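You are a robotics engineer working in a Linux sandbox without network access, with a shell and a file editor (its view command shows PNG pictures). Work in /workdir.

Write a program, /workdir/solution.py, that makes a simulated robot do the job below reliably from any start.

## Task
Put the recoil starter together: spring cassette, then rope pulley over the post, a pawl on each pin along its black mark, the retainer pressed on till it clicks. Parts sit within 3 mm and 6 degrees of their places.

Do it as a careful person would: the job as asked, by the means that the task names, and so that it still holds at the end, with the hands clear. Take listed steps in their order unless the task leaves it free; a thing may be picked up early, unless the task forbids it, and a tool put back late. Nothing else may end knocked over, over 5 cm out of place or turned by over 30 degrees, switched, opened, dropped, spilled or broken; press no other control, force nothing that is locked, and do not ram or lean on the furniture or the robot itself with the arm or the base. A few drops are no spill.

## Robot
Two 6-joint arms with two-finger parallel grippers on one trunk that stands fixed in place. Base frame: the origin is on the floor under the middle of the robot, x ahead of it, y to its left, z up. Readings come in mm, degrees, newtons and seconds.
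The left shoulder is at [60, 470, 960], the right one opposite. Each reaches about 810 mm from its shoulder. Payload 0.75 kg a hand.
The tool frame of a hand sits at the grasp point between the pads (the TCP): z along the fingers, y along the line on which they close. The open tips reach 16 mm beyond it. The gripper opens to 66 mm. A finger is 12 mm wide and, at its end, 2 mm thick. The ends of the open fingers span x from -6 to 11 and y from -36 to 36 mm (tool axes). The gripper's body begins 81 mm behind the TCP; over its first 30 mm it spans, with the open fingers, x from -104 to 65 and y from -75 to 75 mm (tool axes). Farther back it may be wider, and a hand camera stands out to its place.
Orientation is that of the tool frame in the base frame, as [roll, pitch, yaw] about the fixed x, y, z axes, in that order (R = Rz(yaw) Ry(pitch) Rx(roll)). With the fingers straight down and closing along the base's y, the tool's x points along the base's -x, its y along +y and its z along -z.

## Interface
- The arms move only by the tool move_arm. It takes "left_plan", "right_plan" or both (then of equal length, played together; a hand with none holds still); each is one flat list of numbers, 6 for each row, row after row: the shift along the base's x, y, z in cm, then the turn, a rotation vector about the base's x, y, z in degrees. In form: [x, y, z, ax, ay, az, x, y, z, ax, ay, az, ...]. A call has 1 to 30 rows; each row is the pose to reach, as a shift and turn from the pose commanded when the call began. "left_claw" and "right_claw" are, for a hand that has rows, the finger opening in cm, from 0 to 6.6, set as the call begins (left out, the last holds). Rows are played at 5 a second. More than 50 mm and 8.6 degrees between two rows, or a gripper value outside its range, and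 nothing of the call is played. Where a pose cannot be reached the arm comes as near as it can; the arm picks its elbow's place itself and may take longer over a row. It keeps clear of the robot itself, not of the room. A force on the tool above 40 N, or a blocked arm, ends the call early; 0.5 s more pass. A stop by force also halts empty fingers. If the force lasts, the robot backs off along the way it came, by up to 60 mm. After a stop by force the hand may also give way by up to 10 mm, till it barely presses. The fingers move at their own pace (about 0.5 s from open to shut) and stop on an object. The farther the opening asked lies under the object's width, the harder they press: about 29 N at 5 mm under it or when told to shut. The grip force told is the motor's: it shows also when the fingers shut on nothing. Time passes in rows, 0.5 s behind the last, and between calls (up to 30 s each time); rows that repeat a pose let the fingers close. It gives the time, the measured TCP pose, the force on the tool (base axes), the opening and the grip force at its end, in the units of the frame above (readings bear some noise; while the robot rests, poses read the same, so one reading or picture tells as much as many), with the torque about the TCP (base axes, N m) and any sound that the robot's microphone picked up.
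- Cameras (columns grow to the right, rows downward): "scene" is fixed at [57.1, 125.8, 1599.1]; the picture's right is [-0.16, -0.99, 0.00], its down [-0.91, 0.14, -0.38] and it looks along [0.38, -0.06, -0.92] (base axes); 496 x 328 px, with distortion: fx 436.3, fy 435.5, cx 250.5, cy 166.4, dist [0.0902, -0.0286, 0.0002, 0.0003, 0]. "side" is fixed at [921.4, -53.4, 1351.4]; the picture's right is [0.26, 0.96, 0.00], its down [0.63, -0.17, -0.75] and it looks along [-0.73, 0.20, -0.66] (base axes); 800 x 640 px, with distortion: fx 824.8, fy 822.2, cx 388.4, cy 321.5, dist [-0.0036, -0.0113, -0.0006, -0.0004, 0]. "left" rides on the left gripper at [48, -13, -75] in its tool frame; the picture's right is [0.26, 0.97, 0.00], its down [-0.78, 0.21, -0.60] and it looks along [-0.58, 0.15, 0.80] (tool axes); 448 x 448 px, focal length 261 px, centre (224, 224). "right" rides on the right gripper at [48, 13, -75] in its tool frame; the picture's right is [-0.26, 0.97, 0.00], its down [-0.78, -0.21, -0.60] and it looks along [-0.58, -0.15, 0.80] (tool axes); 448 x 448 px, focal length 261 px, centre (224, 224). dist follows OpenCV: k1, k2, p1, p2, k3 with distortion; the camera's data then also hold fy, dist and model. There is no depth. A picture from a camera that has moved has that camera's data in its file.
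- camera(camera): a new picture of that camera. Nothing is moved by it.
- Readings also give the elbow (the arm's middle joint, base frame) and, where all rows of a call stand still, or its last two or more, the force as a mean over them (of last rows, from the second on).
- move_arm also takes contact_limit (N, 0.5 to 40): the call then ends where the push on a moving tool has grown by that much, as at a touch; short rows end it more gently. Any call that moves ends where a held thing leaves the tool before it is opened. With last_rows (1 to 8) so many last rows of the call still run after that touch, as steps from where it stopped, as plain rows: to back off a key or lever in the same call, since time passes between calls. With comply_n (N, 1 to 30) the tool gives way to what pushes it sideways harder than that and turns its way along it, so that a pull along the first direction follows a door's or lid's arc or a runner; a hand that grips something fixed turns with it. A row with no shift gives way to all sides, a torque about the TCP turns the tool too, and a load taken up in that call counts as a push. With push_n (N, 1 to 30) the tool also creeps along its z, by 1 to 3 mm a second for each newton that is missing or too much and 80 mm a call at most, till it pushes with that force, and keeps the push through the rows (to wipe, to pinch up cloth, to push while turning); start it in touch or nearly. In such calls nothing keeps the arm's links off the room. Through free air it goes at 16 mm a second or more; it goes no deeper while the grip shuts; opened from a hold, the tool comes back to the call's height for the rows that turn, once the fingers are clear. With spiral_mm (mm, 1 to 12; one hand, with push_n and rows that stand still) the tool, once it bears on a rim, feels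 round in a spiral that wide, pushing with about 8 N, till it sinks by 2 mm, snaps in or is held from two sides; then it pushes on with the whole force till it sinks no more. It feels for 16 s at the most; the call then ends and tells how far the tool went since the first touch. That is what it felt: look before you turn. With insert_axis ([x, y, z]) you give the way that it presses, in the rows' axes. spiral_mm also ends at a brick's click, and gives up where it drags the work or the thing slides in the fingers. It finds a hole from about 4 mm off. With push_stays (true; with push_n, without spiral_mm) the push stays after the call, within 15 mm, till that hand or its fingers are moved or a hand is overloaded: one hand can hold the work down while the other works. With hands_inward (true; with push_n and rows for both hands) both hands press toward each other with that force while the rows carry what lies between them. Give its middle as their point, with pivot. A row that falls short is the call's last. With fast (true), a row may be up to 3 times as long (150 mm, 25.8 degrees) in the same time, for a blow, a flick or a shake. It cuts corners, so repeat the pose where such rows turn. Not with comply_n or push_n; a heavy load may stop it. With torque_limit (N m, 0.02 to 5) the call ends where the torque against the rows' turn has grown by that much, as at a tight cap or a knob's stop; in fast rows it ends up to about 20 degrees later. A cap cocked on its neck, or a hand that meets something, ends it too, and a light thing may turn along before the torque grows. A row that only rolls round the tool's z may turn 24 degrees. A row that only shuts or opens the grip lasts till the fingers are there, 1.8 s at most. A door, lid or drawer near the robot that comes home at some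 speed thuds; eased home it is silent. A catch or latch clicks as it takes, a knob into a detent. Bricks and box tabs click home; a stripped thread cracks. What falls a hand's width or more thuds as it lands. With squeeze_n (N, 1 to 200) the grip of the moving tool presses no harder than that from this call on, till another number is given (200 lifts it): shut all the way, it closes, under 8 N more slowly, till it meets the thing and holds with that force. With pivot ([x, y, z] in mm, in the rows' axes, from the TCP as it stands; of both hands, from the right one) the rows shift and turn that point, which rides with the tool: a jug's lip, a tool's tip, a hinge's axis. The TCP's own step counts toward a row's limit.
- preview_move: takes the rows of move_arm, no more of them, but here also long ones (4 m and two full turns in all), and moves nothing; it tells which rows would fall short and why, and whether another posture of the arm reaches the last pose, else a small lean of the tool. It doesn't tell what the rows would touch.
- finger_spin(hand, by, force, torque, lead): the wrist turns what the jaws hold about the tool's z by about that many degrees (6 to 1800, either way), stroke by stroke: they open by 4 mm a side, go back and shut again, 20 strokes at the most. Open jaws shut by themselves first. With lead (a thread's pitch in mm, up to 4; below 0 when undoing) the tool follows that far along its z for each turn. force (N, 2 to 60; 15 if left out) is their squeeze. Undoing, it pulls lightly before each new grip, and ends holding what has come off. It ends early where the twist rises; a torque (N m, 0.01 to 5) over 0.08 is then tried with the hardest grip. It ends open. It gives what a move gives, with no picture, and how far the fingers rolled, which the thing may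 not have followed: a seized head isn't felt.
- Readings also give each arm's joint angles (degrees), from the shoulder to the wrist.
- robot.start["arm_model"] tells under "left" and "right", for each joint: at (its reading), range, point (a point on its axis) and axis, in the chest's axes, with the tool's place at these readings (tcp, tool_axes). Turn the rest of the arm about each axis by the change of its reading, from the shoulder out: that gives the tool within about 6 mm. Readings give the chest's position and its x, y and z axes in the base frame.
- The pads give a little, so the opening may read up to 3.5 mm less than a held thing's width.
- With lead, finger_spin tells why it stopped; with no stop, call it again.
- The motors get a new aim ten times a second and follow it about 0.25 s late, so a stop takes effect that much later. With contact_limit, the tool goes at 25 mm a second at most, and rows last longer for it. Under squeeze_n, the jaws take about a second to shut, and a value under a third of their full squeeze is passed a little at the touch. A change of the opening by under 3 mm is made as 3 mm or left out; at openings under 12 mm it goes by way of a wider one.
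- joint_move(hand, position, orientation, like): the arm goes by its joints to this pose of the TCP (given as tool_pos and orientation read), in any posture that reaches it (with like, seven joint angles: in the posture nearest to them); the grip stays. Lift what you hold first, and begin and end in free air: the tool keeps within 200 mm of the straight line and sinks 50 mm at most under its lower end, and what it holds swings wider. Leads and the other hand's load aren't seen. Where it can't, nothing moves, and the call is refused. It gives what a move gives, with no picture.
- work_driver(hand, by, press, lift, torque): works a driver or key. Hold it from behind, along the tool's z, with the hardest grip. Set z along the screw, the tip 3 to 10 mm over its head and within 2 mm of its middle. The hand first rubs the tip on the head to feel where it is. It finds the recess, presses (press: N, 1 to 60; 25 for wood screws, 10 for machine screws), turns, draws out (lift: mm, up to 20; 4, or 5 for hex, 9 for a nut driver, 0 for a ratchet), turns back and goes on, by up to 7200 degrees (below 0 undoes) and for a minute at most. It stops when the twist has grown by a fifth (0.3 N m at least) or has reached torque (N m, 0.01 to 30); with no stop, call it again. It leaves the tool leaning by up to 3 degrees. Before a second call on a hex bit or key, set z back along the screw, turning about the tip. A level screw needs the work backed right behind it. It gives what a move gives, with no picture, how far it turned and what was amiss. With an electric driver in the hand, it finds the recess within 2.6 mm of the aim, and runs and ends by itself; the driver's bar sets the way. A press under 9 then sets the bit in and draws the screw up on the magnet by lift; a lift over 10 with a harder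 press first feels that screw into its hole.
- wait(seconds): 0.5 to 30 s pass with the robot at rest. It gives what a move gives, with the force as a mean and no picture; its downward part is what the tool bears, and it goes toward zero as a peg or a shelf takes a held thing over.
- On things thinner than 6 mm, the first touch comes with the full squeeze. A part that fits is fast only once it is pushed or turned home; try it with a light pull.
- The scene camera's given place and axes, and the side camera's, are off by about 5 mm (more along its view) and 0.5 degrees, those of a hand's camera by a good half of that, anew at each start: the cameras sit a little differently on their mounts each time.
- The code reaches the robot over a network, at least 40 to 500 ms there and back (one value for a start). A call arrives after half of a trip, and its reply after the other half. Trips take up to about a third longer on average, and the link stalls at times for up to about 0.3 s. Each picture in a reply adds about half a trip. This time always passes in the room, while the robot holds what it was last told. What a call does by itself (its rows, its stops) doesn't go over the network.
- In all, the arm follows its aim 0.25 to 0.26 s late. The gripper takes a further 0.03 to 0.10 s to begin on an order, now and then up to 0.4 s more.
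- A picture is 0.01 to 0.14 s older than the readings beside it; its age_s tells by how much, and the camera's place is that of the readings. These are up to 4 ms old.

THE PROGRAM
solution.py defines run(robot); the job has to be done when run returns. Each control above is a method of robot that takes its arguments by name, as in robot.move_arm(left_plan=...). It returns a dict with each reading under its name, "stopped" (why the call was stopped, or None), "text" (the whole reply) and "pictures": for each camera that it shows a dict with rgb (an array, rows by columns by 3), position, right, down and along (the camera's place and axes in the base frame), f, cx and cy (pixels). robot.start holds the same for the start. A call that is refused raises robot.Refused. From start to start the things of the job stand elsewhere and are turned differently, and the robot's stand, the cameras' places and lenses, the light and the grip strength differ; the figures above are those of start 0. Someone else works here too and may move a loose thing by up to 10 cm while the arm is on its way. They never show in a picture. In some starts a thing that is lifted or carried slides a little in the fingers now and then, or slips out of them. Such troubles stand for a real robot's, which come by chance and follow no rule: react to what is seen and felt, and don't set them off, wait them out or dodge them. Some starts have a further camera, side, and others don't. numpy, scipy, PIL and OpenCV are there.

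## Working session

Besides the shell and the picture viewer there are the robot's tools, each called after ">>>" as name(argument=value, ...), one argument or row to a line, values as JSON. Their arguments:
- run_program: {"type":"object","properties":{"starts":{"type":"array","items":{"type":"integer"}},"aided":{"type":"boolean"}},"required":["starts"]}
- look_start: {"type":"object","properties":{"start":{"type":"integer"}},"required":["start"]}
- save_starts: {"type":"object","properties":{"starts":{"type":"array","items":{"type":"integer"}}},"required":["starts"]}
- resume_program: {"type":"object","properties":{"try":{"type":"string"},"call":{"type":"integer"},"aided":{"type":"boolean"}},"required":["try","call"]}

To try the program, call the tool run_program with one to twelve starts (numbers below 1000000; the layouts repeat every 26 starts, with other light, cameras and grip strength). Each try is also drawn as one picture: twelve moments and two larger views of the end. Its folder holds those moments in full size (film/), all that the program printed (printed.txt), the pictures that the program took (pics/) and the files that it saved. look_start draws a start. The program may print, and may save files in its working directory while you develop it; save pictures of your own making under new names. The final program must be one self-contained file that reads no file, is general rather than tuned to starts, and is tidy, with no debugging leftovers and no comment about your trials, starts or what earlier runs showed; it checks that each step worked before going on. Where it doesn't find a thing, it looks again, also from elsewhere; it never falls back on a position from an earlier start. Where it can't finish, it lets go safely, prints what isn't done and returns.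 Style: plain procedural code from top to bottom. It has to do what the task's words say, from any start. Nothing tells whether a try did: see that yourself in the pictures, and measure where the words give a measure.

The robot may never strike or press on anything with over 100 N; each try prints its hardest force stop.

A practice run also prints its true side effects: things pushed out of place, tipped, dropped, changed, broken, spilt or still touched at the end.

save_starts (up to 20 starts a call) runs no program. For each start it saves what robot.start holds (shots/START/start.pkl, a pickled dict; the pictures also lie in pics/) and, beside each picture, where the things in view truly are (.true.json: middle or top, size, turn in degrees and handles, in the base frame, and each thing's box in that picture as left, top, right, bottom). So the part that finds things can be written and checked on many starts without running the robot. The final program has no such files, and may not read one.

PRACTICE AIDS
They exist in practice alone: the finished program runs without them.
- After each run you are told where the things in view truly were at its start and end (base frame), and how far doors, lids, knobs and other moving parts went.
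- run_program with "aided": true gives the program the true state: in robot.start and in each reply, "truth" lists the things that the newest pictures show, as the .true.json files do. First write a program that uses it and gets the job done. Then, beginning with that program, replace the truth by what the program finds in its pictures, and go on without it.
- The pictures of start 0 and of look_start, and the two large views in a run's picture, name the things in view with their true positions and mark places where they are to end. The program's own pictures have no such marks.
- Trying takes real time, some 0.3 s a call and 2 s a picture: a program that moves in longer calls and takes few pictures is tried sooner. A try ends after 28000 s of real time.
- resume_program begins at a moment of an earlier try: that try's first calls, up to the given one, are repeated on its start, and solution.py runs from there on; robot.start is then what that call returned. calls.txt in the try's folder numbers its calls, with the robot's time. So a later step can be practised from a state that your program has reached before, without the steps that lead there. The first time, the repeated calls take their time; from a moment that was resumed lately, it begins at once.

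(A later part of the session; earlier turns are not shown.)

```bash
cd /workdir; cat src/a_geo.py src/b_move.py
```

```text
"""Assemble a recoil starter: spring cassette, rope pulley, two pawls, retainer.

Poses are 4x4 matrices in the base frame, lengths are in mm, angles in degrees.
A part's frame stands on its underside, on the axis of its hole.
"""
from itertools import product
from types import SimpleNamespace

import cv2
import numpy as np
from numpy.linalg import inv, norm
from scipy.optimize import least_squares
from scipy.spatial.transform import Rotation

# ------------------------------------------------------------------ the robot

SHOULDER = {"left": np.array([60.0, 470, 960]), "right": np.array([60.0, -470, 960])}
UPPER_ARM, FOREARM, HAND = (59.55, 0, 300), 300.0, 199.7
WRIST_REACH = 592.0
WORK_RANGE = np.array([(-165, -95, 30, -70, 14, -165), (165, 68, 165, 70, 116, 165)])
FULL_RANGE = np.array([(-172, -100, 20, -85, 8, -173), (172, 69.5, 172, 85, 122, 173)])
MOST_SAG = np.array([1.2, 3, 3.5, 5, 4, 5])
FRICTION = np.array([0.30, 0.90, 0.35, 0, 0, 0])            # a moving joint trails by this
GIVE = np.array([0.08, 0.012, 0.014, 0.3, 0.09, 0.3])       # how soft the joints are
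FINGERTIP = np.array([3.3, 0, 16.3])                        # between the tips, tool frame
WIDE_OPEN = 66.0


class Failure(Exception):
    """A step has not worked."""


def attempt(step, *arguments):
    """Whether a step has worked; if not, the reason is printed."""
    try:
        step(*arguments)
        return True
    except (Failure, arguments[0].robot.Refused) as trouble:
        print(f"Trouble: {trouble}.")
        return False


# ------------------------------------------------------------------ geometry

def pose(xyz=(0, 0, 0), yaw=0.0, pitch=0.0):
    """A shift, then a turn about z, then a turn about the new y."""
    a, b = np.radians(yaw), np.radians(pitch)
    ca, sa, cb, sb = np.cos(a), np.sin(a), np.cos(b), np.sin(b)
    return np.array([[ca * cb, -sa, ca * sb, xyz[0]],
                     [sa * cb, ca, sa * sb, xyz[1]],
                     [-sb, 0, cb, xyz[2]],
                     [0, 0, 0, 1]])


def rigid(rotation, position):
    result = np.eye(4)
    result[:3, :3], result[:3, 3] = rotation, position
    return result


def from_vector(vector):
    """The pose of six numbers: a shift and a rotation vector."""
    return rigid(Rotation.from_rotvec(vector[3:], degrees=True).as_matrix(), vector[:3])


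def to_vector(frame):
    return np.r_[frame[:3, 3], Rotation.from_matrix(frame[:3, :3]).as_rotvec(degrees=True)]


def carry_points(frame, points):
    return np.asarray(points) @ frame[:3, :3].T + frame[:3, 3]


def raised(frame, height):
    return pose((0, 0, height)) @ frame


def wrap(angle):
    return (angle + 180) % 360 - 180


def bearing(vector):
    return np.degrees(np.arctan2(vector[1], vector[0]))


def heading(angle):
    return np.stack([np.cos(np.radians(angle)), np.sin(np.radians(angle))], -1)


def yaw_of(frame):
    return bearing(frame[:, 0])


def lean_of(frame):
    return np.degrees(np.arccos(np.clip(frame[2, 2], -1, 1)))


def level(frame, height=0.0):
    """The frame set upright, turned about the point of its axis at this height."""
    return pose(carry_points(frame, (0, 0, height)) - (0, 0, height), yaw_of(frame))


def apart(first, second):
    """Distance of two frames, seen from above."""
    return norm(first[:2, 3] - second[:2, 3])


def forward(side, q):
    """Tool pose for waist, shoulder, elbow, forearm roll, wrist pitch and wrist roll."""
    return (pose(SHOULDER[side], q[0], q[1]) @ pose(UPPER_ARM, 0, q[2])
            @ pose((0, 0, FOREARM), q[3], q[4]) @ pose((0, 0, HAND), q[5]))


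def backward(side, tool):
    """Joint angles for a tool pose; beyond reach the elbow comes out straight."""
    wrist = tool[:3, 3] - HAND * tool[:3, 2] - SHOULDER[side]
    upper, crank = norm(UPPER_ARM), np.arctan2(UPPER_ARM[0], UPPER_ARM[2])
    cosine = (wrist @ wrist - upper ** 2 - FOREARM ** 2) / (2 * upper * FOREARM)
    bend = np.arccos(np.clip(cosine, -1, 1))
    lift = (np.arctan2(norm(wrist[:2]), wrist[2]) - crank
            - np.arctan2(FOREARM * np.sin(bend), upper + FOREARM * np.cos(bend)))
    waist, shoulder, elbow = bearing(wrist), np.degrees(lift), np.degrees(bend + crank)
    rest = pose(yaw=waist, pitch=shoulder + elbow)[:3, :3].T @ tool[:3, :3]
    return np.array([waist, shoulder, elbow, bearing(rest[:, 2]), lean_of(rest),
                     bearing((-rest[2, 0], rest[2, 1]))])


# ------------------------------------------------------------------ moving an arm

def new_arm(robot, side):
    """An arm's state. offsets: true minus read joint angles; sag: commanded minus read;
    base: the shift that makes its measurements agree with the other arm's."""
    arm = SimpleNamespace(robot=robot, side=side, offsets=np.zeros(6), base=np.eye(4), sag=np.zeros(6), rests=1,
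                          calibrated=False, parked=False, grasp=None, clicked=False)
    take_reading(arm, robot.start)
    arm.command = forward(side, arm.joints)
    arm.mount = arm.given_mount = inv(arm.command) @ prepare(robot.start["pictures"][side]).camera
    return arm


def take_reading(arm, reply):
    turn = Rotation.from_euler("xyz", reply[arm.side + "_orientation"], degrees=True)
    arm.joints = backward(arm.side, rigid(turn.as_matrix(), reply[arm.side + "_tool_pos"]))
    arm.opening = reply[arm.side + "_gripper_width"]
    sounds = reply.get("text", "").partition("heard")[2]
    arm.clicked |= "snap" in sounds or "click" in sounds
    arm.reply = reply


def steady_joints(arm):
    """The joint readings without the wrist's tremor round its command."""
    return np.r_[arm.joints[:3], (backward(arm.side, arm.command) - arm.sag)[3:]]


def tool_at(arm, q):
    """Where the tool truly is when the joints read so."""
    return arm.base @ forward(arm.side, q + arm.offsets)


def tool_of(arm):
    return tool_at(arm, arm.joints)


def joints_for(arm, tool):
    """What the joints read when the tool truly has this pose."""
    return backward(arm.side, inv(arm.base) @ tool) - arm.offsets


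def send(arm, commands, **options):
    """Play commanded poses, in calls of at most 30 rows."""
    for first in range(0, len(commands), 30):
        rows, batch = [], commands[first:first + 30]
        for command in batch:
            turn = Rotation.from_matrix(command[:3, :3] @ arm.command[:3, :3].T)
            rows += [*(command[:3, 3] - arm.command[:3, 3]) / 10, *turn.as_rotvec(degrees=True)]
        reply = arm.robot.move_arm(**{arm.side + "_plan": [float(v) for v in rows]}, **options)
        take_reading(arm, reply)
        arm.command = batch[-1]
        if reply["stopped"] or "out of reach" in reply["text"]:
            hold_still(arm)
            raise Failure(f"the {arm.side} arm was stopped: {reply['stopped'] or 'out of reach'}")


def hold_still(arm):
    """A stop leaves the commanded pose unknown: command the arm anew to stay where it is."""
    arm.command = forward(arm.side, np.clip(arm.joints + arm.sag, *FULL_RANGE))
    turn = Rotation.from_matrix(arm.command[:3, :3]).as_euler("xyz", degrees=True)
    take_reading(arm, arm.robot.joint_move(hand=arm.side, position=arm.command[:3, 3].tolist(),
                                           orientation=turn.tolist(), like=arm.reply[arm.side + "_joint angles"]))


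def follow(arm, path, free=True):
    """Run through joint angles, leading each joint by its friction and its sag.
    In free air, the sag is learnt anew from where the joints come to rest."""
    start = last = arm.joints
    way, commands = np.zeros(6), [arm.command]
    for q in path:
        moving = np.abs(q - last) > 0.04
        way, last = np.where(moving, np.sign(q - last), way), np.where(moving, q, last)
        command = forward(arm.side, np.clip(q + arm.sag + way * FRICTION, *FULL_RANGE))
        change = to_vector(inv(commands[-1]) @ command)
        rows = int(max(norm(change[:3]) / 45, norm(change[3:]) / 8)) + 1
        commands += [commands[-1] @ from_vector(change * (k + 1) / rows) for k in range(rows)]
    send(arm, commands[1:])
    note.moves.append((arm.side, start, path, way, backward(arm.side, arm.command), arm.joints, free))
    if free:
        if norm((tool_of(arm) - tool_at(arm, path[-1]))[:3, 3]) > 35:
            hold_still(arm)
            raise Failure(f"the {arm.side} arm has fallen short")
        arm.rests = 1 if np.abs(last - start).max() > 4 else min(arm.rests + 1, 4)
        trust = np.r_[(way[:3] != 0) * max(0.7, 1 / arm.rests), [1 / arm.rests] * 3]
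        arm.sag += trust * (backward(arm.side, arm.command) - arm.joints - way * FRICTION - arm.sag)
        arm.sag = arm.sag.clip(-MOST_SAG, MOST_SAG)


def line(side, start, goal, step=30.0):
    """Tool poses from start to goal. The wrist goes straight and the hand turns the way
    that its roll joint allows; the steps are short at both ends."""
    ends = []
    for tool in (start, goal):
        wrist = tool[:3, 3] - HAND * tool[:3, 2]
        angles = Rotation.from_matrix(tool[:3, :3] * [-1, 1, -1]).as_euler("ZYX", degrees=True)
        waist = bearing(wrist - SHOULDER[side])
        ends.append(np.r_[wrist[:2], tool[2, 3], waist + wrap(angles[0] - waist), angles[1:]])
    change = ends[1] - ends[0]
    count = int(1.5 * max(norm(change[:3]), 5 * norm(change[3:])) / step) + 2
    shares = (1 - np.cos(np.pi * np.arange(1, count + 1) / count)) / 2
    states = ends[0] + np.outer(shares, change)
    turns = Rotation.from_euler("ZYX", states[:, 3:], degrees=True).as_matrix() * [-1, 1, -1]
    return [rigid(turn, (*(state[:2] + HAND * turn[:2, 2]), state[2]))
            for state, turn in zip(states, turns)]


def move(arm, *goals, step=30.0, free=True):
    """Go through true tool poses in straight lines."""
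    stops = [tool_of(arm), *goals]
    tools = [tool for a, b in zip(stops, stops[1:]) for tool in line(arm.side, a, b, step)]
    follow(arm, [joints_for(arm, tool) for tool in tools], free)


def set_opening(arm, opening, **options):
    send(arm, [arm.command] * 3, **{arm.side + "_claw": float(opening) / 10}, **options)


def miss(arm, q, goal, point):
    """By how much a point of the tool and the tool's turn miss the goal at these joints."""
    tool = tool_at(arm, q)
    turn = Rotation.from_matrix(goal[:3, :3] @ tool[:3, :3].T).as_rotvec(degrees=True)
    return np.r_[carry_points(goal, point) - carry_points(tool, point), turn]


def effects(arm, q, point):
    """What a degree of each joint does to a point of the tool and to the tool's turn."""
    return -np.array([miss(arm, q + unit, tool_at(arm, q), point) for unit in np.eye(6)]).T


def step_toward(arm, goal, point, across, upright):
    """Joint angles that take a point of the tool to its goal nearby. The three big joints move in
    jerks, so only those are used that are worth moving, given the errors allowed across and upright."""
    q, scale, options = steady_joints(arm), np.array([across, across, upright, 1.2, 1.2, 1.5]), []
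    error, effect = miss(arm, q, goal, point) / scale, effects(arm, q, point) / scale[:, None]
    for big in product((False, True), repeat=3):
        used, change = np.array([*big, True, True, True]), np.zeros(6)
        change[used] = np.linalg.lstsq(effect[:, used], error, rcond=None)[0]
        options.append((norm(error - effect @ change) ** 2 + norm(0.1 * effect[:, :3] * big) ** 2, change))
    return q + min(options, key=lambda option: option[0])[1]


def settle(arm, goal, point=FINGERTIP, across=1.0, upright=2.0):
    """Bring a point of the tool to its goal, within the given errors."""
    for _ in range(8):
        error = miss(arm, steady_joints(arm), goal, point)
        if arm.rests > 2 and norm(error[:2]) < across and abs(error[2]) < upright and norm(error[3:]) < 2.2:
            return
        follow(arm, [step_toward(arm, goal, point, across, upright)])
    note('  UNSETTLED', miss(arm, arm.joints, goal, point))
    if norm(miss(arm, arm.joints, goal, point)[:3]) > 6:
        raise Failure(f"the {arm.side} hand does not get to its goal")


def lower(arm, goal, point, beyond, entry=0.0):
    """Let a point of the tool straight down until it is so far beyond its goal, or is held up.
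    The shoulder sinks in jerks, so the other joints are set for the height of entry, where
    the aim has to be exact. Gives the height at which the point is left over the goal."""
    height = wanted = -miss(arm, arm.joints, goal, point)[2]
    while height > 0.6 - beyond and wanted > height - 7:
        wanted -= np.clip(height + beyond, 1, 3)
        exact = max(entry, height - 5) if height > entry - 1.5 else max(0, height - 1.5)
        q = step_toward(arm, raised(goal, exact), point, 0.5, 1.0)
        q[1] += (wanted + miss(arm, q, goal, point)[2]) / effects(arm, q, point)[2, 1]
        follow(arm, [q], free=False)
        height = -miss(arm, arm.joints, goal, point)[2]
        note('    z', wanted, -miss(arm, arm.joints, goal, point)[:3], arm.reply[arm.side + '_force'], arm.opening)
    return height


def relax(arm):
    """Stop pressing, and stay."""
    tremor = np.clip(arm.joints - steady_joints(arm), -0.3, 0.3)
    send(arm, [forward(arm.side, arm.joints - tremor + arm.sag)] * 2)
```

```bash
cd /workdir; cat src/c_see.py
```

```text
# ------------------------------------------------------------------ the parts

BENCH_HEIGHT = 702.0        # each arm is calibrated to read the bench so
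PIN_RADIUS, MARK_ANGLE = 17.0, 101.9
PAWL_HEAD, PAWL_TIP, PAWL_LENGTH = 6.1, 2.55, 19.0
PAWL_TAPER = np.degrees(np.arcsin((PAWL_HEAD - PAWL_TIP) / PAWL_LENGTH))
PINS = [pose(yaw=turn) @ pose((PIN_RADIUS, 0, 23), MARK_ANGLE) for turn in (0, 180)]
OTHER_FACE = from_vector((0, 0, 9, 180, 0, 0))              # a pawl is the same upside down

# each part's seat over the housing's underside, and how far over the seat its hole gets tight
SEAT = {"cassette": 4.0, "pulley": 14.0, "pawl": 37.0, "retainer": 47.0}
ENTRY = {"cassette": 42.0, "pulley": 32.0, "pawl": 9.0, "retainer": 8.0}

# upright cylinders that make up each thing: x, y, radius, bottom, top, and the bore of a hollow one
BODY = {
    "housing": [(0, 0, 7, 0, 46), (0, 0, 4.5, 46, 55), (0, 0, 52, 0, 4), (0, 0, 56.5, 0, 22.5, 52),
                (55, 32, 11, 0, 22.5), (-55, 32, 11, 0, 22.5), (0, -64, 11, 0, 22.5),
                (0, 74, 18, 0, 26), (22, 77, 15, 0, 26), (-22, 77, 15, 0, 26)],
    "post": [(0, 0, 7, 37, 46), (0, 0, 4.5, 46, 55)],
    "cassette": [(0, 0, 27.5, 0, 10)],
    "pulley": [(0, 0, 39, 0, 13.3), (0, 0, 26.6, 13, 23), (17, 0, 2.5, 23, 32), (-17, 0, 2.5, 23, 32)],
    "pawl": [(0, 0, 6.2, 0, 9), (7, 0, 5, 0, 9), (13, 0, 3.9, 0, 9), (19, 0, 2.7, 0, 9)],
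    "retainer": [(0, 0, 21, 0, 3), (0, 0, 11, 3, 14)],
}

# An edge is a row of: point, tangent, outward direction, colour channel, sign of the
# channel's step outward (0: either), and the side of the thing on which it shows.
LIGHT, RED, WARM = 0, 1, 2
ANY, NEAR, FAR, FOOT = range(4)


def outline(points, outward, z, channel, sign, side=ANY):
    ones = np.ones(len(points))
    return np.c_[points, z * ones, -outward[:, 1], outward[:, 0], 0 * ones, outward, 0 * ones,
                 np.outer(ones, (channel, sign, side))]


def ring(radius, count):
    outward = heading((np.arange(count) + 0.5) * 360 / count)
    return radius * outward, outward


def teardrop(head, tip, length, frame=np.eye(4), count=12):
    flank = np.degrees(np.arccos((head - tip) / length))
    shares = (np.arange(count) + 0.5) / count
    round_tip = flank * np.linspace(-0.85, 0.85, count // 2 + 1)
    angles = np.r_[flank + shares * (360 - 2 * flank), round_tip, [flank] * count, [-flank] * count]
    along = np.r_[np.zeros(count), np.ones(len(round_tip)), shares, shares][:, None]
    points = along * (length, 0) + (head + (tip - head) * along) * heading(angles)
    return points @ frame[:2, :2].T + frame[:2, 3], heading(angles) @ frame[:2, :2].T


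def vents():
    along = np.array([39.4, 42.7, 46, 39.4, 42.7, 46, 36.1, 49.35])
    outward = np.array([(0, 1)] * 3 + [(0, -1)] * 3 + [(-1, 0), (1, 0)])
    points = np.c_[along, 1.53 * outward[:, 1]]
    turns = [pose(yaw=angle)[:2, :2].T for angle in range(0, 360, 15)]
    return np.vstack([points @ t for t in turns]), np.vstack([outward @ t for t in turns])


def flanks(radius, heights, eye, channel):
    """The outlines of a dark upright cylinder as seen from the eye."""
    spread = np.degrees(np.arccos(min(1, radius / norm(eye[:2]))))
    return np.array([(*radius * out, z, 0, 0, 1, *out, 0, channel, 1, ANY)
                     for out in heading(bearing(eye) + np.array([spread, -spread])) for z in heights])


EDGES = {
    "housing": np.vstack([
        outline(*ring(55.7, 72), 22, RED, -1, FAR), outline(*ring(55.7, 72), 22, LIGHT, 0, NEAR),
        outline(*ring(52.1, 72), 22, LIGHT, 1, FAR), outline(*ring(52.1, 72), 22, LIGHT, 0, NEAR),
        outline(*vents(), 4, RED, 1), outline(*ring(3.3, 12), 55, LIGHT, 0)]),
    "cassette": np.vstack([
        outline(*ring(27.4, 72), 10.2, LIGHT, 0, FAR), outline(*ring(27.5, 72), 0, LIGHT, 0, FOOT),
        outline(*ring(7.6, 32), 10.2, LIGHT, 1)]),
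    "pulley": np.vstack([
        outline(*ring(38.9, 60), 13.3, LIGHT, 0), outline(*ring(26.6, 48), 23, LIGHT, -1),
        outline(*ring(7.6, 20), 23, LIGHT, 1),
        *[outline(*teardrop(6.6, 3.0, 18.9, pin), 23, LIGHT, 1) for pin in PINS]]),
    "pawl": np.vstack([
        outline(*teardrop(PAWL_HEAD, PAWL_TIP, PAWL_LENGTH), 9, WARM, -1, FAR),
        outline(*teardrop(PAWL_HEAD, PAWL_TIP, PAWL_LENGTH), 9, LIGHT, 0, NEAR),
        outline(*teardrop(PAWL_HEAD, PAWL_TIP, PAWL_LENGTH), 0, WARM, -1, FOOT),
        outline(*ring(2.93, 16), 9, LIGHT, 1)]),
    "retainer": np.vstack([
        outline(*ring(20.9, 56), 2.9, WARM, -1, FAR), outline(*ring(20.9, 56), 2.9, LIGHT, 0, NEAR),
        outline(*ring(20.9, 56), 0, WARM, -1, FOOT), outline(*ring(10.95, 32), 14, LIGHT, 0),
        outline(*ring(10.95, 32), 2.9, LIGHT, 1, NEAR), outline(*ring(4.95, 20), 14, LIGHT, 1)]),
}

EDGES["coils"] = np.vstack([EDGES["cassette"], *[
    outline(*ring(11.35 + 1.991 * coil + 0.43 * sign, 16 + coil), 10.2, LIGHT, sign)
    for coil in range(8) for sign in (1, -1)]])

# edges of the left hand's open fingers in the tool frame: from, to, outward, samples
FINGER_LINES = [
    ((10.09, -33.4, 14.47), (20.04, -40, -20.22), (1, 0, 0), 14),
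    ((6.32, -32.83, 16.3), (0.38, -32.76, 16.3), (0, 1, 0), 6),
    ((-1.67, -33, 13.72), (-6.17, -33, -40.1), (-1, 0, 0), 14),
    ((8.67, 35.3, 16.49), (17.72, 40, -16.47), (1, 0, 0), 14),
    ((6.08, 32.66, 16.3), (0.32, 32.65, 16.3), (0, -1, 0), 6),
    ((-2.4, 33, 11.77), (-11.28, 33, -30.85), (-1, 0, 0), 14)]
EDGES["left"] = np.array([(*point, *np.subtract(b, a) / norm(np.subtract(b, a)), *out, LIGHT, 1, ANY)
                          for a, b, out, count in FINGER_LINES for point in np.linspace(a, b, count)])
EDGES["right"] = EDGES["left"] * [1, -1, 1, 1, -1, 1, 1, -1, 1, 1, 1, 1]
FINGER = np.array([(-1.9, 0, 16.4), (8.4, 0, 16.4), (8.4, 2, 16.4), (-23, 5.6, -50), (29, 11, -50),
                   (18, 30, -50), (-23, 30, -50)])


def visible_edges(kind, eye):
    """The edges of a thing that it does not hide itself from an eye in its own frame."""
    edges = EDGES[kind]
    if kind == "housing":
        edges = np.vstack([edges, flanks(7, np.linspace(7, 42, 12), eye, RED)])
    elif kind == "retainer":
        edges = np.vstack([edges, flanks(10.95, np.linspace(5, 12, 5), eye, LIGHT)])
    flat, z, sight = edges[:, :2], edges[:, 2:3], eye - edges[:, :3]
    facing = (sight * edges[:, 6:9]).sum(1) / norm(sight, axis=1)
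    shown = np.choose(edges[:, 11].astype(int), [True, facing > 0.15, facing < 0, facing >= 0])
    slope = sight[:, :2] / sight[:, 2:]
    if kind == "housing":
        shown &= (z[:, 0] > 21) | (norm(flat + slope * (22 - z), axis=1) < 51)
    for x, y, radius, bottom, top in {"housing": [(0, 0, 7, 0, 55)], "pulley": BODY["pulley"][1:],
                                      "retainer": BODY["retainer"][1:]}.get(kind, []):
        offset = flat - (x, y)
        rise = -(offset * slope).sum(1, keepdims=True) / ((slope ** 2).sum(1, keepdims=True) + 1e-9)
        rise = np.clip(rise, np.maximum(bottom - z, 0), np.maximum(top - z, 0))
        shown &= ~((z[:, 0] < top - 1) & (norm(offset, axis=1) > radius + 0.7)
                   & (norm(offset + slope * rise, axis=1) < radius + 0.7))
    return edges[shown]


# ------------------------------------------------------------------ measuring in pictures

def prepare(raw):
    """A picture with its camera's pose, its colour channels and a mask of hidden pixels."""
    u, _, vt = np.linalg.svd(np.c_[raw["right"], raw["down"], raw["along"]])
    red, green, blue = cv2.split((raw["rgb"].astype(np.float32) / 255) ** 2.2)
    return SimpleNamespace(
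        rgb=raw["rgb"], camera=rigid(u @ vt, raw["position"]), hidden=np.zeros(red.shape, np.uint8),
        focal=np.array([raw["f"], raw.get("fy", raw["f"])]), dist=raw.get("dist", (0, 0)),
        centre=np.array([raw["cx"], raw["cy"]]) - 0.5,
        channels=[(red + green + blue) / 3, red - (green + blue) / 2, red - 2 * blue])


def project(picture, frame, points):
    """The pixels of points that are given in a frame."""
    seen = carry_points(inv(picture.camera) @ frame, points)
    flat = seen[..., :2] / np.maximum(seen[..., 2:], 1)
    square = np.minimum((flat ** 2).sum(-1, keepdims=True), 2)
    return flat * (1 + picture.dist[0] * square + picture.dist[1] * square ** 2) * picture.focal + picture.centre


def hide_hull(mask, pixels):
    hull = cv2.convexHull(np.round(pixels).astype(np.int32))
    cv2.fillConvexPoly(mask, hull, 1)
    cv2.polylines(mask, [hull], True, 1, 5)


def behind(picture, *things):
    """A copy of the picture in which what these things cover counts as hidden."""
    copy = SimpleNamespace(**{**vars(picture), "hidden": picture.hidden.copy()})
    for kind, frame in things:
        for x, y, radius, bottom, top, *_ in BODY[kind]:
            points = [(*point, z) for point in ring(radius, 24)[0] + (x, y) for z in (bottom, top)]
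            hide_hull(copy.hidden, project(picture, frame, points))
    return copy


def hand_picture(arm):
    """A new picture of an arm's camera, with the fingers hidden."""
    picture = prepare(arm.robot.camera(camera=arm.side)["pictures"][arm.side])
    tool = tool_of(arm)
    picture.camera = tool @ arm.mount
    for way in (1, -1):
        finger = (FINGER + (0, arm.opening / 2 + (1.2 if arm.grasp else 0), 0)) * (1, way, 1)
        hide_hull(picture.hidden, project(picture, tool, finger))
    return picture


def edges_in_view(picture, kind, frame):
    """A thing's edges that can be seen, with their pixels and outward normals in the picture."""
    edges = visible_edges(kind, (inv(frame) @ picture.camera)[:3, 3])
    pixels, ahead, outside = (project(picture, frame, edges[:, :3] + step)
                              for step in (0, 0.01 * edges[:, 3:6], 0.01 * edges[:, 6:9]))
    normals = (ahead - pixels)[:, ::-1] * (-1, 1)
    normals /= norm(normals, axis=1, keepdims=True) + 1e-12
    normals[(normals * (outside - pixels)).sum(1) < 0] *= -1
    keep = ((pixels > 4) & (pixels < np.array(picture.hidden.shape[::-1]) - 5)).all(1)
    columns, rows = np.round(pixels[keep]).astype(int).T
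    keep[keep] = picture.hidden[rows, columns] == 0
    return edges[keep], pixels[keep], normals[keep]


def seek_edges(picture, edges, pixels, normals, reach):
    """For each edge, how far along its normal the picture shows it, and how clearly."""
    steps, index = np.arange(-reach - 1, reach + 1.01, 0.5), np.arange(len(edges))
    samples = 0
    for aside in (-0.7, 0, 0.7):
        grid = (pixels + aside * normals[:, ::-1] * (-1, 1))[:, None] + normals[:, None] * steps[:, None]
        samples += np.stack([cv2.remap(channel, grid.astype(np.float32), None, cv2.INTER_CUBIC)
                             for channel in picture.channels]) / 3
    profile = samples[edges[:, 9].astype(int), index]
    slope = (profile[:, 2:] - profile[:, :-2]) / (samples[LIGHT].mean(1, keepdims=True) + 0.01)
    slope = np.where(edges[:, 10:11] == 0, np.abs(slope), slope * edges[:, 10:11])
    middle = slope[:, 1:-1]
    merit = ((middle >= slope[:, 2:]) & (middle > slope[:, :-2])) * np.sqrt(np.maximum(middle, 0))
    best = (merit * np.exp(-0.5 * (steps[2:-2] / reach) ** 2)).argmax(1)
    before, peak, after = (slope[index, best + k] for k in range(3))
    found = (merit.max(1) > 0) & ((edges[:, 9] != WARM) | (profile[index, np.maximum(best - 2, 0)] > 0))
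    offsets = steps[best + 2] + 0.25 * (before - after) / np.minimum(before - 2 * peak + after, -1e-9)
    return np.where(found, offsets, 0), np.where(found, peak, 0)


def doubts(*spreads, yaw=0):
    """How far a guess may be off along and round three axes, which are its own turned by yaw,
    as the matrix that measures an error in these units."""
    return np.kron(np.eye(2), pose(yaw=-yaw)[:3, :3]) / np.array(spreads)[:, None]


def fit(picture, kind, guess, doubt, reaches=(5, 3, 2, 2, 1.5, 1.5), start=None):
    """Draw a thing's pose onto its edges in the picture. Gives the pose and its quality:
    the share of edges that agree, less if the pose has strayed from the guess beyond doubt."""
    frame = guess if start is None else start
    for reach in reaches:
        edges, pixels, normals = edges_in_view(picture, kind, frame)
        if len(edges) < 20:
            return guess, 0.0
        offsets, strength = seek_edges(picture, edges, pixels, normals, reach)
        shift = np.stack([((project(picture, frame, edges[:, :3] + 0.01 * axis) - pixels) * normals).sum(1)
                          for axis in np.eye(3)], 1) / 0.01
        effect = np.c_[shift, np.radians(np.cross(edges[:, :3], shift))]
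        pull, strayed = (0.4 * reach) ** 2 * doubt.T @ doubt, to_vector(inv(guess) @ frame)
        trust, change = np.clip(strength / 0.15, 0, 1) * (strength > 0.03), np.zeros(6)
        for power in (1, 1, 1, 2, 2, 2):
            weights = trust / (1 + ((offsets - effect @ change) / (reach / 4)) ** 2) ** power
            change = np.linalg.solve(effect.T * weights @ effect + pull, effect.T * weights @ offsets - pull @ strayed)
        frame = frame @ from_vector(change)
    excess = max(0, norm(doubt @ to_vector(inv(guess) @ frame)) - 2.5)
    return frame, np.mean((np.abs(offsets - effect @ change) < 0.7) & (trust > 0)) - 0.15 * excess


def search(picture, kind, guess, span, yaws=(0,)):
    """Slide and turn a thing in its plane; gives the few poses at which its edges match best."""
    light = cv2.GaussianBlur(picture.channels[LIGHT], (0, 0), 4) + 0.01
    slopes = np.stack([np.dstack(np.gradient(cv2.GaussianBlur(channel, (0, 0), 1.6))[::-1])
                       for channel in picture.channels]) / light[..., None]
    slopes *= (picture.hidden == 0)[..., None] / np.sqrt((slopes ** 2).sum(-1, keepdims=True) + 0.0016)
    steps = np.linspace(-span, span, 2 * int(span / 1.2) + 1)
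    shifts = np.array([(x, y, 0) for x in steps for y in steps])
    scores = np.full((len(yaws), len(shifts)), -1.0)
    for row, yaw in zip(scores, yaws):
        frame = guess @ pose(yaw=yaw)
        edges, _, normals = edges_in_view(picture, kind, frame)
        if len(edges):
            pixels = np.round(project(picture, frame, edges[:, :3] + shifts[:, None])).astype(int)
            pixels = pixels.clip(0, np.array(light.shape[::-1]) - 1)
            match = (slopes[edges[:, 9].astype(int), pixels[..., 1], pixels[..., 0]] * normals).sum(-1)
            row[:] = np.where(edges[:, 10] == 0, np.abs(match) / 2, match * edges[:, 10]).sum(1) / (len(edges) + 20)
    found = []
    while len(found) < 3 and scores.max() > -2:
        turn, shift = np.unravel_index(scores.argmax(), scores.shape)
        found.append(guess @ pose(yaw=yaws[turn]) @ pose(shifts[shift]))
        scores[np.outer(np.abs(np.array(yaws) - yaws[turn]) < 25, norm(shifts - shifts[shift], axis=1) < 3)] = -2
    return found


def best_fit(fits):
    return max(fits, key=lambda found: found[1])


def close_fit(picture, kind, guess, doubt, start=None):
    """Fit a thing near a good guess. From close by, the cassette's coils help its faint outline."""
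    start = guess if start is None else start
    found = fit(picture, kind, guess, doubt, start=start)
    if kind != "cassette" or norm(picture.camera[:3, 3] - guess[:3, 3]) > 205:
        return found
    return best_fit([fit(picture, "coils", guess, doubt, (2, 1.5, 1.5, 1.5), frame @ pose((x, y, 0)))
                     for frame in (start, found[0]) for x, y in ((0, 0), (1, 0), (-1, 0), (0, 1), (0, -1))])


def wide_fit(picture, kind, guess, span, doubt, yaws=(0,)):
    """Search for a thing round a rough guess, then fit it."""
    best = guess, 0.0
    for candidate in search(picture, kind, guess, span, yaws):
        if best[1] < 0.85:
            best = best_fit([best, close_fit(picture, kind, candidate, doubt)])
    return best


def find_mount(arm, pictures):
    """The camera's true place on the hand, from the edges of the open fingers. These are dark
    and stay put, so they stand out in the lightest pixels of several pictures."""
    lightest = SimpleNamespace(**vars(pictures[0]))
    lightest.camera, lightest.hidden = arm.given_mount, 0 * lightest.hidden
    lightest.channels = [np.max([picture.channels[LIGHT] for picture in pictures], 0)]
    doubt = doubts(4, 4, 4, 0.3, 0.3, 0.3)
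    fingers, quality = best_fit([fit(lightest, arm.side, pose(shift), doubt, (10, 6, 4, 2, 1.5))
                                 for shift in product((0, -5, 5), repeat=3)])
    note('mount', quality, to_vector(fingers))
    return inv(fingers) @ arm.given_mount, quality
```

```bash
cd /workdir; cat src/d_find.py src/e_plan.py
```

```text
# ------------------------------------------------------------------ finding things

CELL = 2.0
GRID = np.stack(np.meshgrid(np.arange(160, 820, CELL), np.arange(-440, 560, CELL), indexing="ij"), -1)


def within(spot, radius):
    return norm(GRID - spot, axis=2) < radius


def plan_view(picture, height):
    """What lies at a height over the bench, as seen from above: its lightness, its redness and
    its blueness, each against the usual value, and the share of it that the picture shows."""
    points = np.dstack([GRID, np.full(GRID.shape[:2], BENCH_HEIGHT + height)])
    pixels = project(picture, np.eye(4), points).astype(np.float32)
    sight = points - picture.camera[:3, 3]
    shown = cv2.remap(1 - picture.hidden, pixels, None, cv2.INTER_NEAREST) > 0
    shown &= (sight @ picture.camera[:3, 2] > 40) & (-sight[..., 2] > 0.35 * norm(sight, axis=2))
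    blur = 0.9 * picture.focal[0] / (picture.camera[2, 3] - BENCH_HEIGHT)
    colours = np.log(cv2.GaussianBlur(picture.rgb.astype(np.float32), (0, 0), blur) + 4)
    red, green, blue = cv2.split(cv2.remap(colours, pixels, None, cv2.INTER_LINEAR))
    layers = [(red + green + blue) / 3, red - green, blue - green]
    if shown.any():
        layers = [layer - np.median(layer[shown]) for layer in layers]
    return [layer * shown for layer in layers] + [shown.astype(np.float32)]


def stencil(radius):
    steps = CELL * np.arange(-(radius // CELL), radius // CELL + 1)
    return np.stack(np.meshgrid(steps, steps, indexing="ij"), -1)


def ring_mean(layer, inner, outer):
    distance = norm(stencil(outer), axis=2)
    kernel = (distance >= inner) & (distance <= outer)
    return cv2.filter2D(layer, -1, kernel / kernel.sum())


def ramp(layer, low, high):
    return np.clip((layer - low) / (high - low), 0, 1)


def stands_out(layer, inner, outer, gap):
    """By how much a ring or disc exceeds its surroundings, even their higher parts."""
    around = [ring_mean(value, outer + gap, outer + gap + 8) for value in (layer, layer ** 2)]
    return ring_mean(layer, inner, outer) - around[0] - 0.7 * np.sqrt(np.maximum(around[1] - around[0] ** 2, 0))


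def red_paint(view):
    return ramp(view[1] + view[2].clip(max=0), 0.1, 0.35)


def black_paint(view):
    return ramp(-view[0], 0.1, 0.5) * (1 - red_paint(view))


def likeness(picture, kind):
    """How much each spot of the bench looks like a kind of thing; about 1 for a clear one."""
    light, red, blue, shown = view = plan_view(picture, {"housing": 14, "pulley": 23}.get(kind, 7))
    if kind == "housing":
        paint = red_paint(view) + 0.3 * (1 - shown)
        return (ring_mean(paint, 47, 58) - ring_mean(paint, 70, 82)) / 0.75
    if kind == "retainer":
        return stands_out(ramp(-blue - red.clip(min=0), 0, 0.4), 8, 18, 8) / 0.7
    if kind == "pawl":
        return stands_out(ramp(np.minimum(1.5 * red, -blue), 0, 0.5), 0, 6, 11) / 0.6
    if kind == "cassette":
        steel = stands_out((blue - red).clip(-0.05, 0.2), 9, 24, 8) / 0.1
        return np.minimum(steel, 1) * (0.4 + 0.6 * ramp(ring_mean(light, 11, 20) - ring_mean(light, 0, 5), -0.05, 0.2))
    spots, light = stencil(26), light.clip(-1, 0.5)
    inside = norm(spots, axis=2) <= 26
    spread = np.sqrt(np.maximum(ring_mean(light ** 2, 0, 26) - ring_mean(light, 0, 26) ** 2, 0) + 0.02)
    best = 0
    for yaw in range(0, 180, 15):
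        marks = [(0, 0, 7.6)] + [(*(pose(yaw=yaw) @ pin @ (x, 0, 0, 1))[:2], radius)
                                 for pin in PINS for x, _, radius, _, _ in BODY["pawl"]]
        white = np.min([norm(spots - (x, y), axis=2) > radius for x, y, radius in marks], 0)
        kernel = inside * (white - white[inside].mean()) / white[inside].std() / inside.sum()
        best = np.maximum(best, cv2.filter2D(light, -1, kernel))
    return best / spread / 0.7


def clutter_likeness(picture):
    """Evidence for and against the bottle, the funnel and a carton at each spot."""
    foot, middle, shoulder, cap = (plan_view(picture, height) for height in (6, 72, 135, 194))
    disc = (norm(stencil(30), axis=2) <= 30).astype(np.uint8)

    def solid(view):
        return cv2.morphologyEx(red_paint(view), cv2.MORPH_CLOSE, disc)

    def brown(view):
        return ramp(view[1] - view[2], 0, 0.25) * (1 - red_paint(view))

    def vote(colour, view, radius):
        return ring_mean((2 * colour(view) - 1) * view[3], 0, radius)

    return {"bottle": (sum(vote(solid, view, 34) for view in (foot, middle, shoulder)) + vote(black_paint, cap, 16)) / 4,
            "funnel": vote(red_paint, foot, 44) - 2 * ring_mean(solid(foot), 52, 62),
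            "carton": (vote(brown, foot, 52) + vote(brown, middle, 52)) / 2}


def handle_yaw(picture, spot):
    """The housing's yaw, from the black starter handle at its side."""
    view = plan_view(picture, 18)
    black = black_paint(view) * ramp(-view[0], 0.3, 1)
    outward = norm(GRID - spot, axis=2)
    near = (outward > 66) & (outward < 90)
    ways = (GRID - spot)[near] / outward[near, None]
    return max(range(0, 360, 5), key=lambda yaw: black[near][ways @ heading(yaw + 90) > 0.93].sum())


def peaks(scores, spacing, least, count=4):
    """The best spots of a map, in their order, as pairs of score and place."""
    scores, found = scores.copy(), []
    while len(found) < count and scores.max() > least:
        spot = GRID.reshape(-1, 2)[scores.argmax()]
        found.append((scores.max(), spot))
        scores[within(spot, spacing)] = 0
    return found


# ------------------------------------------------------------------ keeping clear

BEAM_FRONT, BEAM_TOP = 192.0, 836.0     # the robot's own crossbeam


def box_points(*spans):
    axes = [np.linspace(low, high, int((high - low) / 18) + 2) for low, high in spans]
    points = np.array(list(product(*axes)))
    return points[((points == points.min(0)) | (points == points.max(0))).sum(1) > 1]


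HAND_POINTS = np.vstack([
    box_points((-32, 27), (-78, 78), (-115, -72)), box_points((-105, -55), (-25, 25), (-140, -86)),
    box_points((36, 64), (-24, 24), (-100, -72)),
    [(*point, z) for point in ring(45, 12)[0] for z in range(-120, -240, -25)]])
FINGER_EDGES = FINGER[[0, 1, 2, 0]] + np.linspace(0, 1, 9)[:, None, None] ** 2 * (FINGER[3:] - FINGER[[0, 1, 2, 0]])
FINGER_POINTS = np.vstack([box_points((-30, 27), (0, 30), (-70, -50)), *FINGER_EDGES,
                           *(FINGER_EDGES[:5, ::2] + FINGER_EDGES[:5, 1::2]) / 2])


def cylinders(things):
    """What the things take up, as rows of x, y, radius, top and bore."""
    return np.array([(*carry_points(thing.pose, (x, y, 0))[:2], radius, thing.pose[2, 3] + top, *(bore or [-np.inf]))
                     for thing in things if thing.pose is not None
                     for x, y, radius, _, top, *bore in BODY[thing.kind]]).reshape(-1, 5)


def others(world, thing):
    return [other for other in world.things if other is not thing]


def hand_points(opening, load=None):
    """Points on the hand, in the tool frame; load is a held thing's kind and pose there."""
    finger = FINGER_POINTS + (0, opening / 2, 0)
    points = [HAND_POINTS, finger, finger * (1, -1, 1)]
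    if load:
        for x, y, radius, bottom, _ in BODY[load[0]]:
            points.append(carry_points(load[1], np.c_[ring(radius, 12)[0] + (x, y), [bottom] * 12]))
    return np.vstack(points)


def clearance(world, tool, points, solids):
    """The least gap between the hand and the solids, the clutter, the bench and the robot's beam."""
    points = carry_points(tool, points)
    gap = min(np.maximum(points[:, 0] - BEAM_FRONT, np.abs(points[:, 2] - BEAM_TOP + 30) - 30).min(),
              points[:len(HAND_POINTS), 2].min() - BENCH_HEIGHT)
    solids = np.vstack([solids, world.clutter])
    solids = solids[norm(solids[:, :2] - tool[:2, 3], axis=1) < solids[:, 2] + 220]
    if len(solids):
        outward = np.hypot(points[:, :1] - solids[:, 0], points[:, 1:2] - solids[:, 1])
        beside = np.maximum(outward - solids[:, 2], solids[:, 4] - outward)
        gap = min(gap, np.maximum(beside, points[:, 2:] - solids[:, 3]).min())
    return gap


def strain(arm, tool):
    """How awkward a pose is for the arm; infinite where it cannot be taken."""
    q = joints_for(arm, tool)
    if (q != q.clip(*WORK_RANGE)).any():
        return np.inf
    tilt = 180 - lean_of(tool)
    return (tilt / 20) ** 2 + (q[5] / 120) ** 2 + (q[3] / 40) ** 2 + (
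        max(0, 42 - q[2]) / 15 + max(0, q[1] - 62) / 3 + max(0, 22 - q[4]) / 4)


def cost(world, arm, tool, points, solids):
    """Strain, plus a price for coming near anything."""
    price = strain(arm, tool)
    if price < np.inf:
        gap = clearance(world, tool, points, solids)
        price += 4 * max(0, 1 - gap / 25) ** 2 if gap > 3 else np.inf
    return price


def within_reach(arm, tool):
    """The pose, drawn toward the shoulder if it lies too far out, and with the wrist bent no more than it can."""
    wrist = tool[:3, 3] - HAND * tool[:3, 2] - carry_points(arm.base, SHOULDER[arm.side])
    room = np.sqrt(max(WRIST_REACH ** 2 - wrist[2] ** 2, 0))
    q = joints_for(arm, pose((*wrist[:2] * min(0, room / norm(wrist[:2]) - 1), 0)) @ tool)
    q[4] = min(q[4], WORK_RANGE[1, 4])
    return tool_at(arm, q)


def travel(world, arm, goal):
    """Go to a pose by a way that keeps the hand and its load clear of everything.
    Only near its ends may that way come as close to things as these do."""
    start = tool_of(arm)
    points = hand_points(arm.opening, arm.grasp and (arm.grasp.thing.kind, arm.grasp.pose))
    solids = cylinders(others(world, arm.grasp and arm.grasp.thing))
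    ends = [(end[:3, 3], clearance(world, end, points, solids) - 2) for end in (start, goal)]

    def spare(tool):
        margin = min(22, *(gap + 0.2 * norm(tool[:3, 3] - end) for end, gap in ends))
        return clearance(world, tool, points, solids) - margin

    best = -np.inf, None
    for count in range(200):
        height = max(start[2, 3], goal[2, 3]) + (15 * count if count < 8 else world.chance.uniform(0, 200))
        stops = [raised(tool, height - tool[2, 3]) for tool in (start, goal)]
        if count >= 8:
            shift = pose((*world.chance.normal(0, 70, 2), 0))
            stops = [stops[0], *[shift @ stop for stop in stops if world.chance.random() < 0.7], stops[1]]
        stops = [within_reach(arm, stop) for stop in stops]
        stops = [stop for stop in stops if min(norm(stop - start), norm(stop - goal)) > 1] + [goal]
        tools = [tool for a, b in zip([start] + stops, stops) for tool in line(arm.side, a, b)]
        path = np.array([joints_for(arm, tool) for tool in tools])
        if np.abs(path - path.clip(*FULL_RANGE)).max() < 2:
            best = max(best, (min(map(spare, tools)), stops), key=lambda way: way[0])
        if best[0] >= -count / 25:
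            break
    else:
        raise Failure(f"no free way for the {arm.side} arm")
    note('    way', count, best[0], len(best[1]))
    arm.parked = False
    move(arm, *best[1])


def park(world, arm):
    if not arm.parked:
        out = np.sign(SHOULDER[arm.side][1])
        travel(world, arm, pose((380, out * 580, 1080), 0, 180))
        arm.parked = True
```

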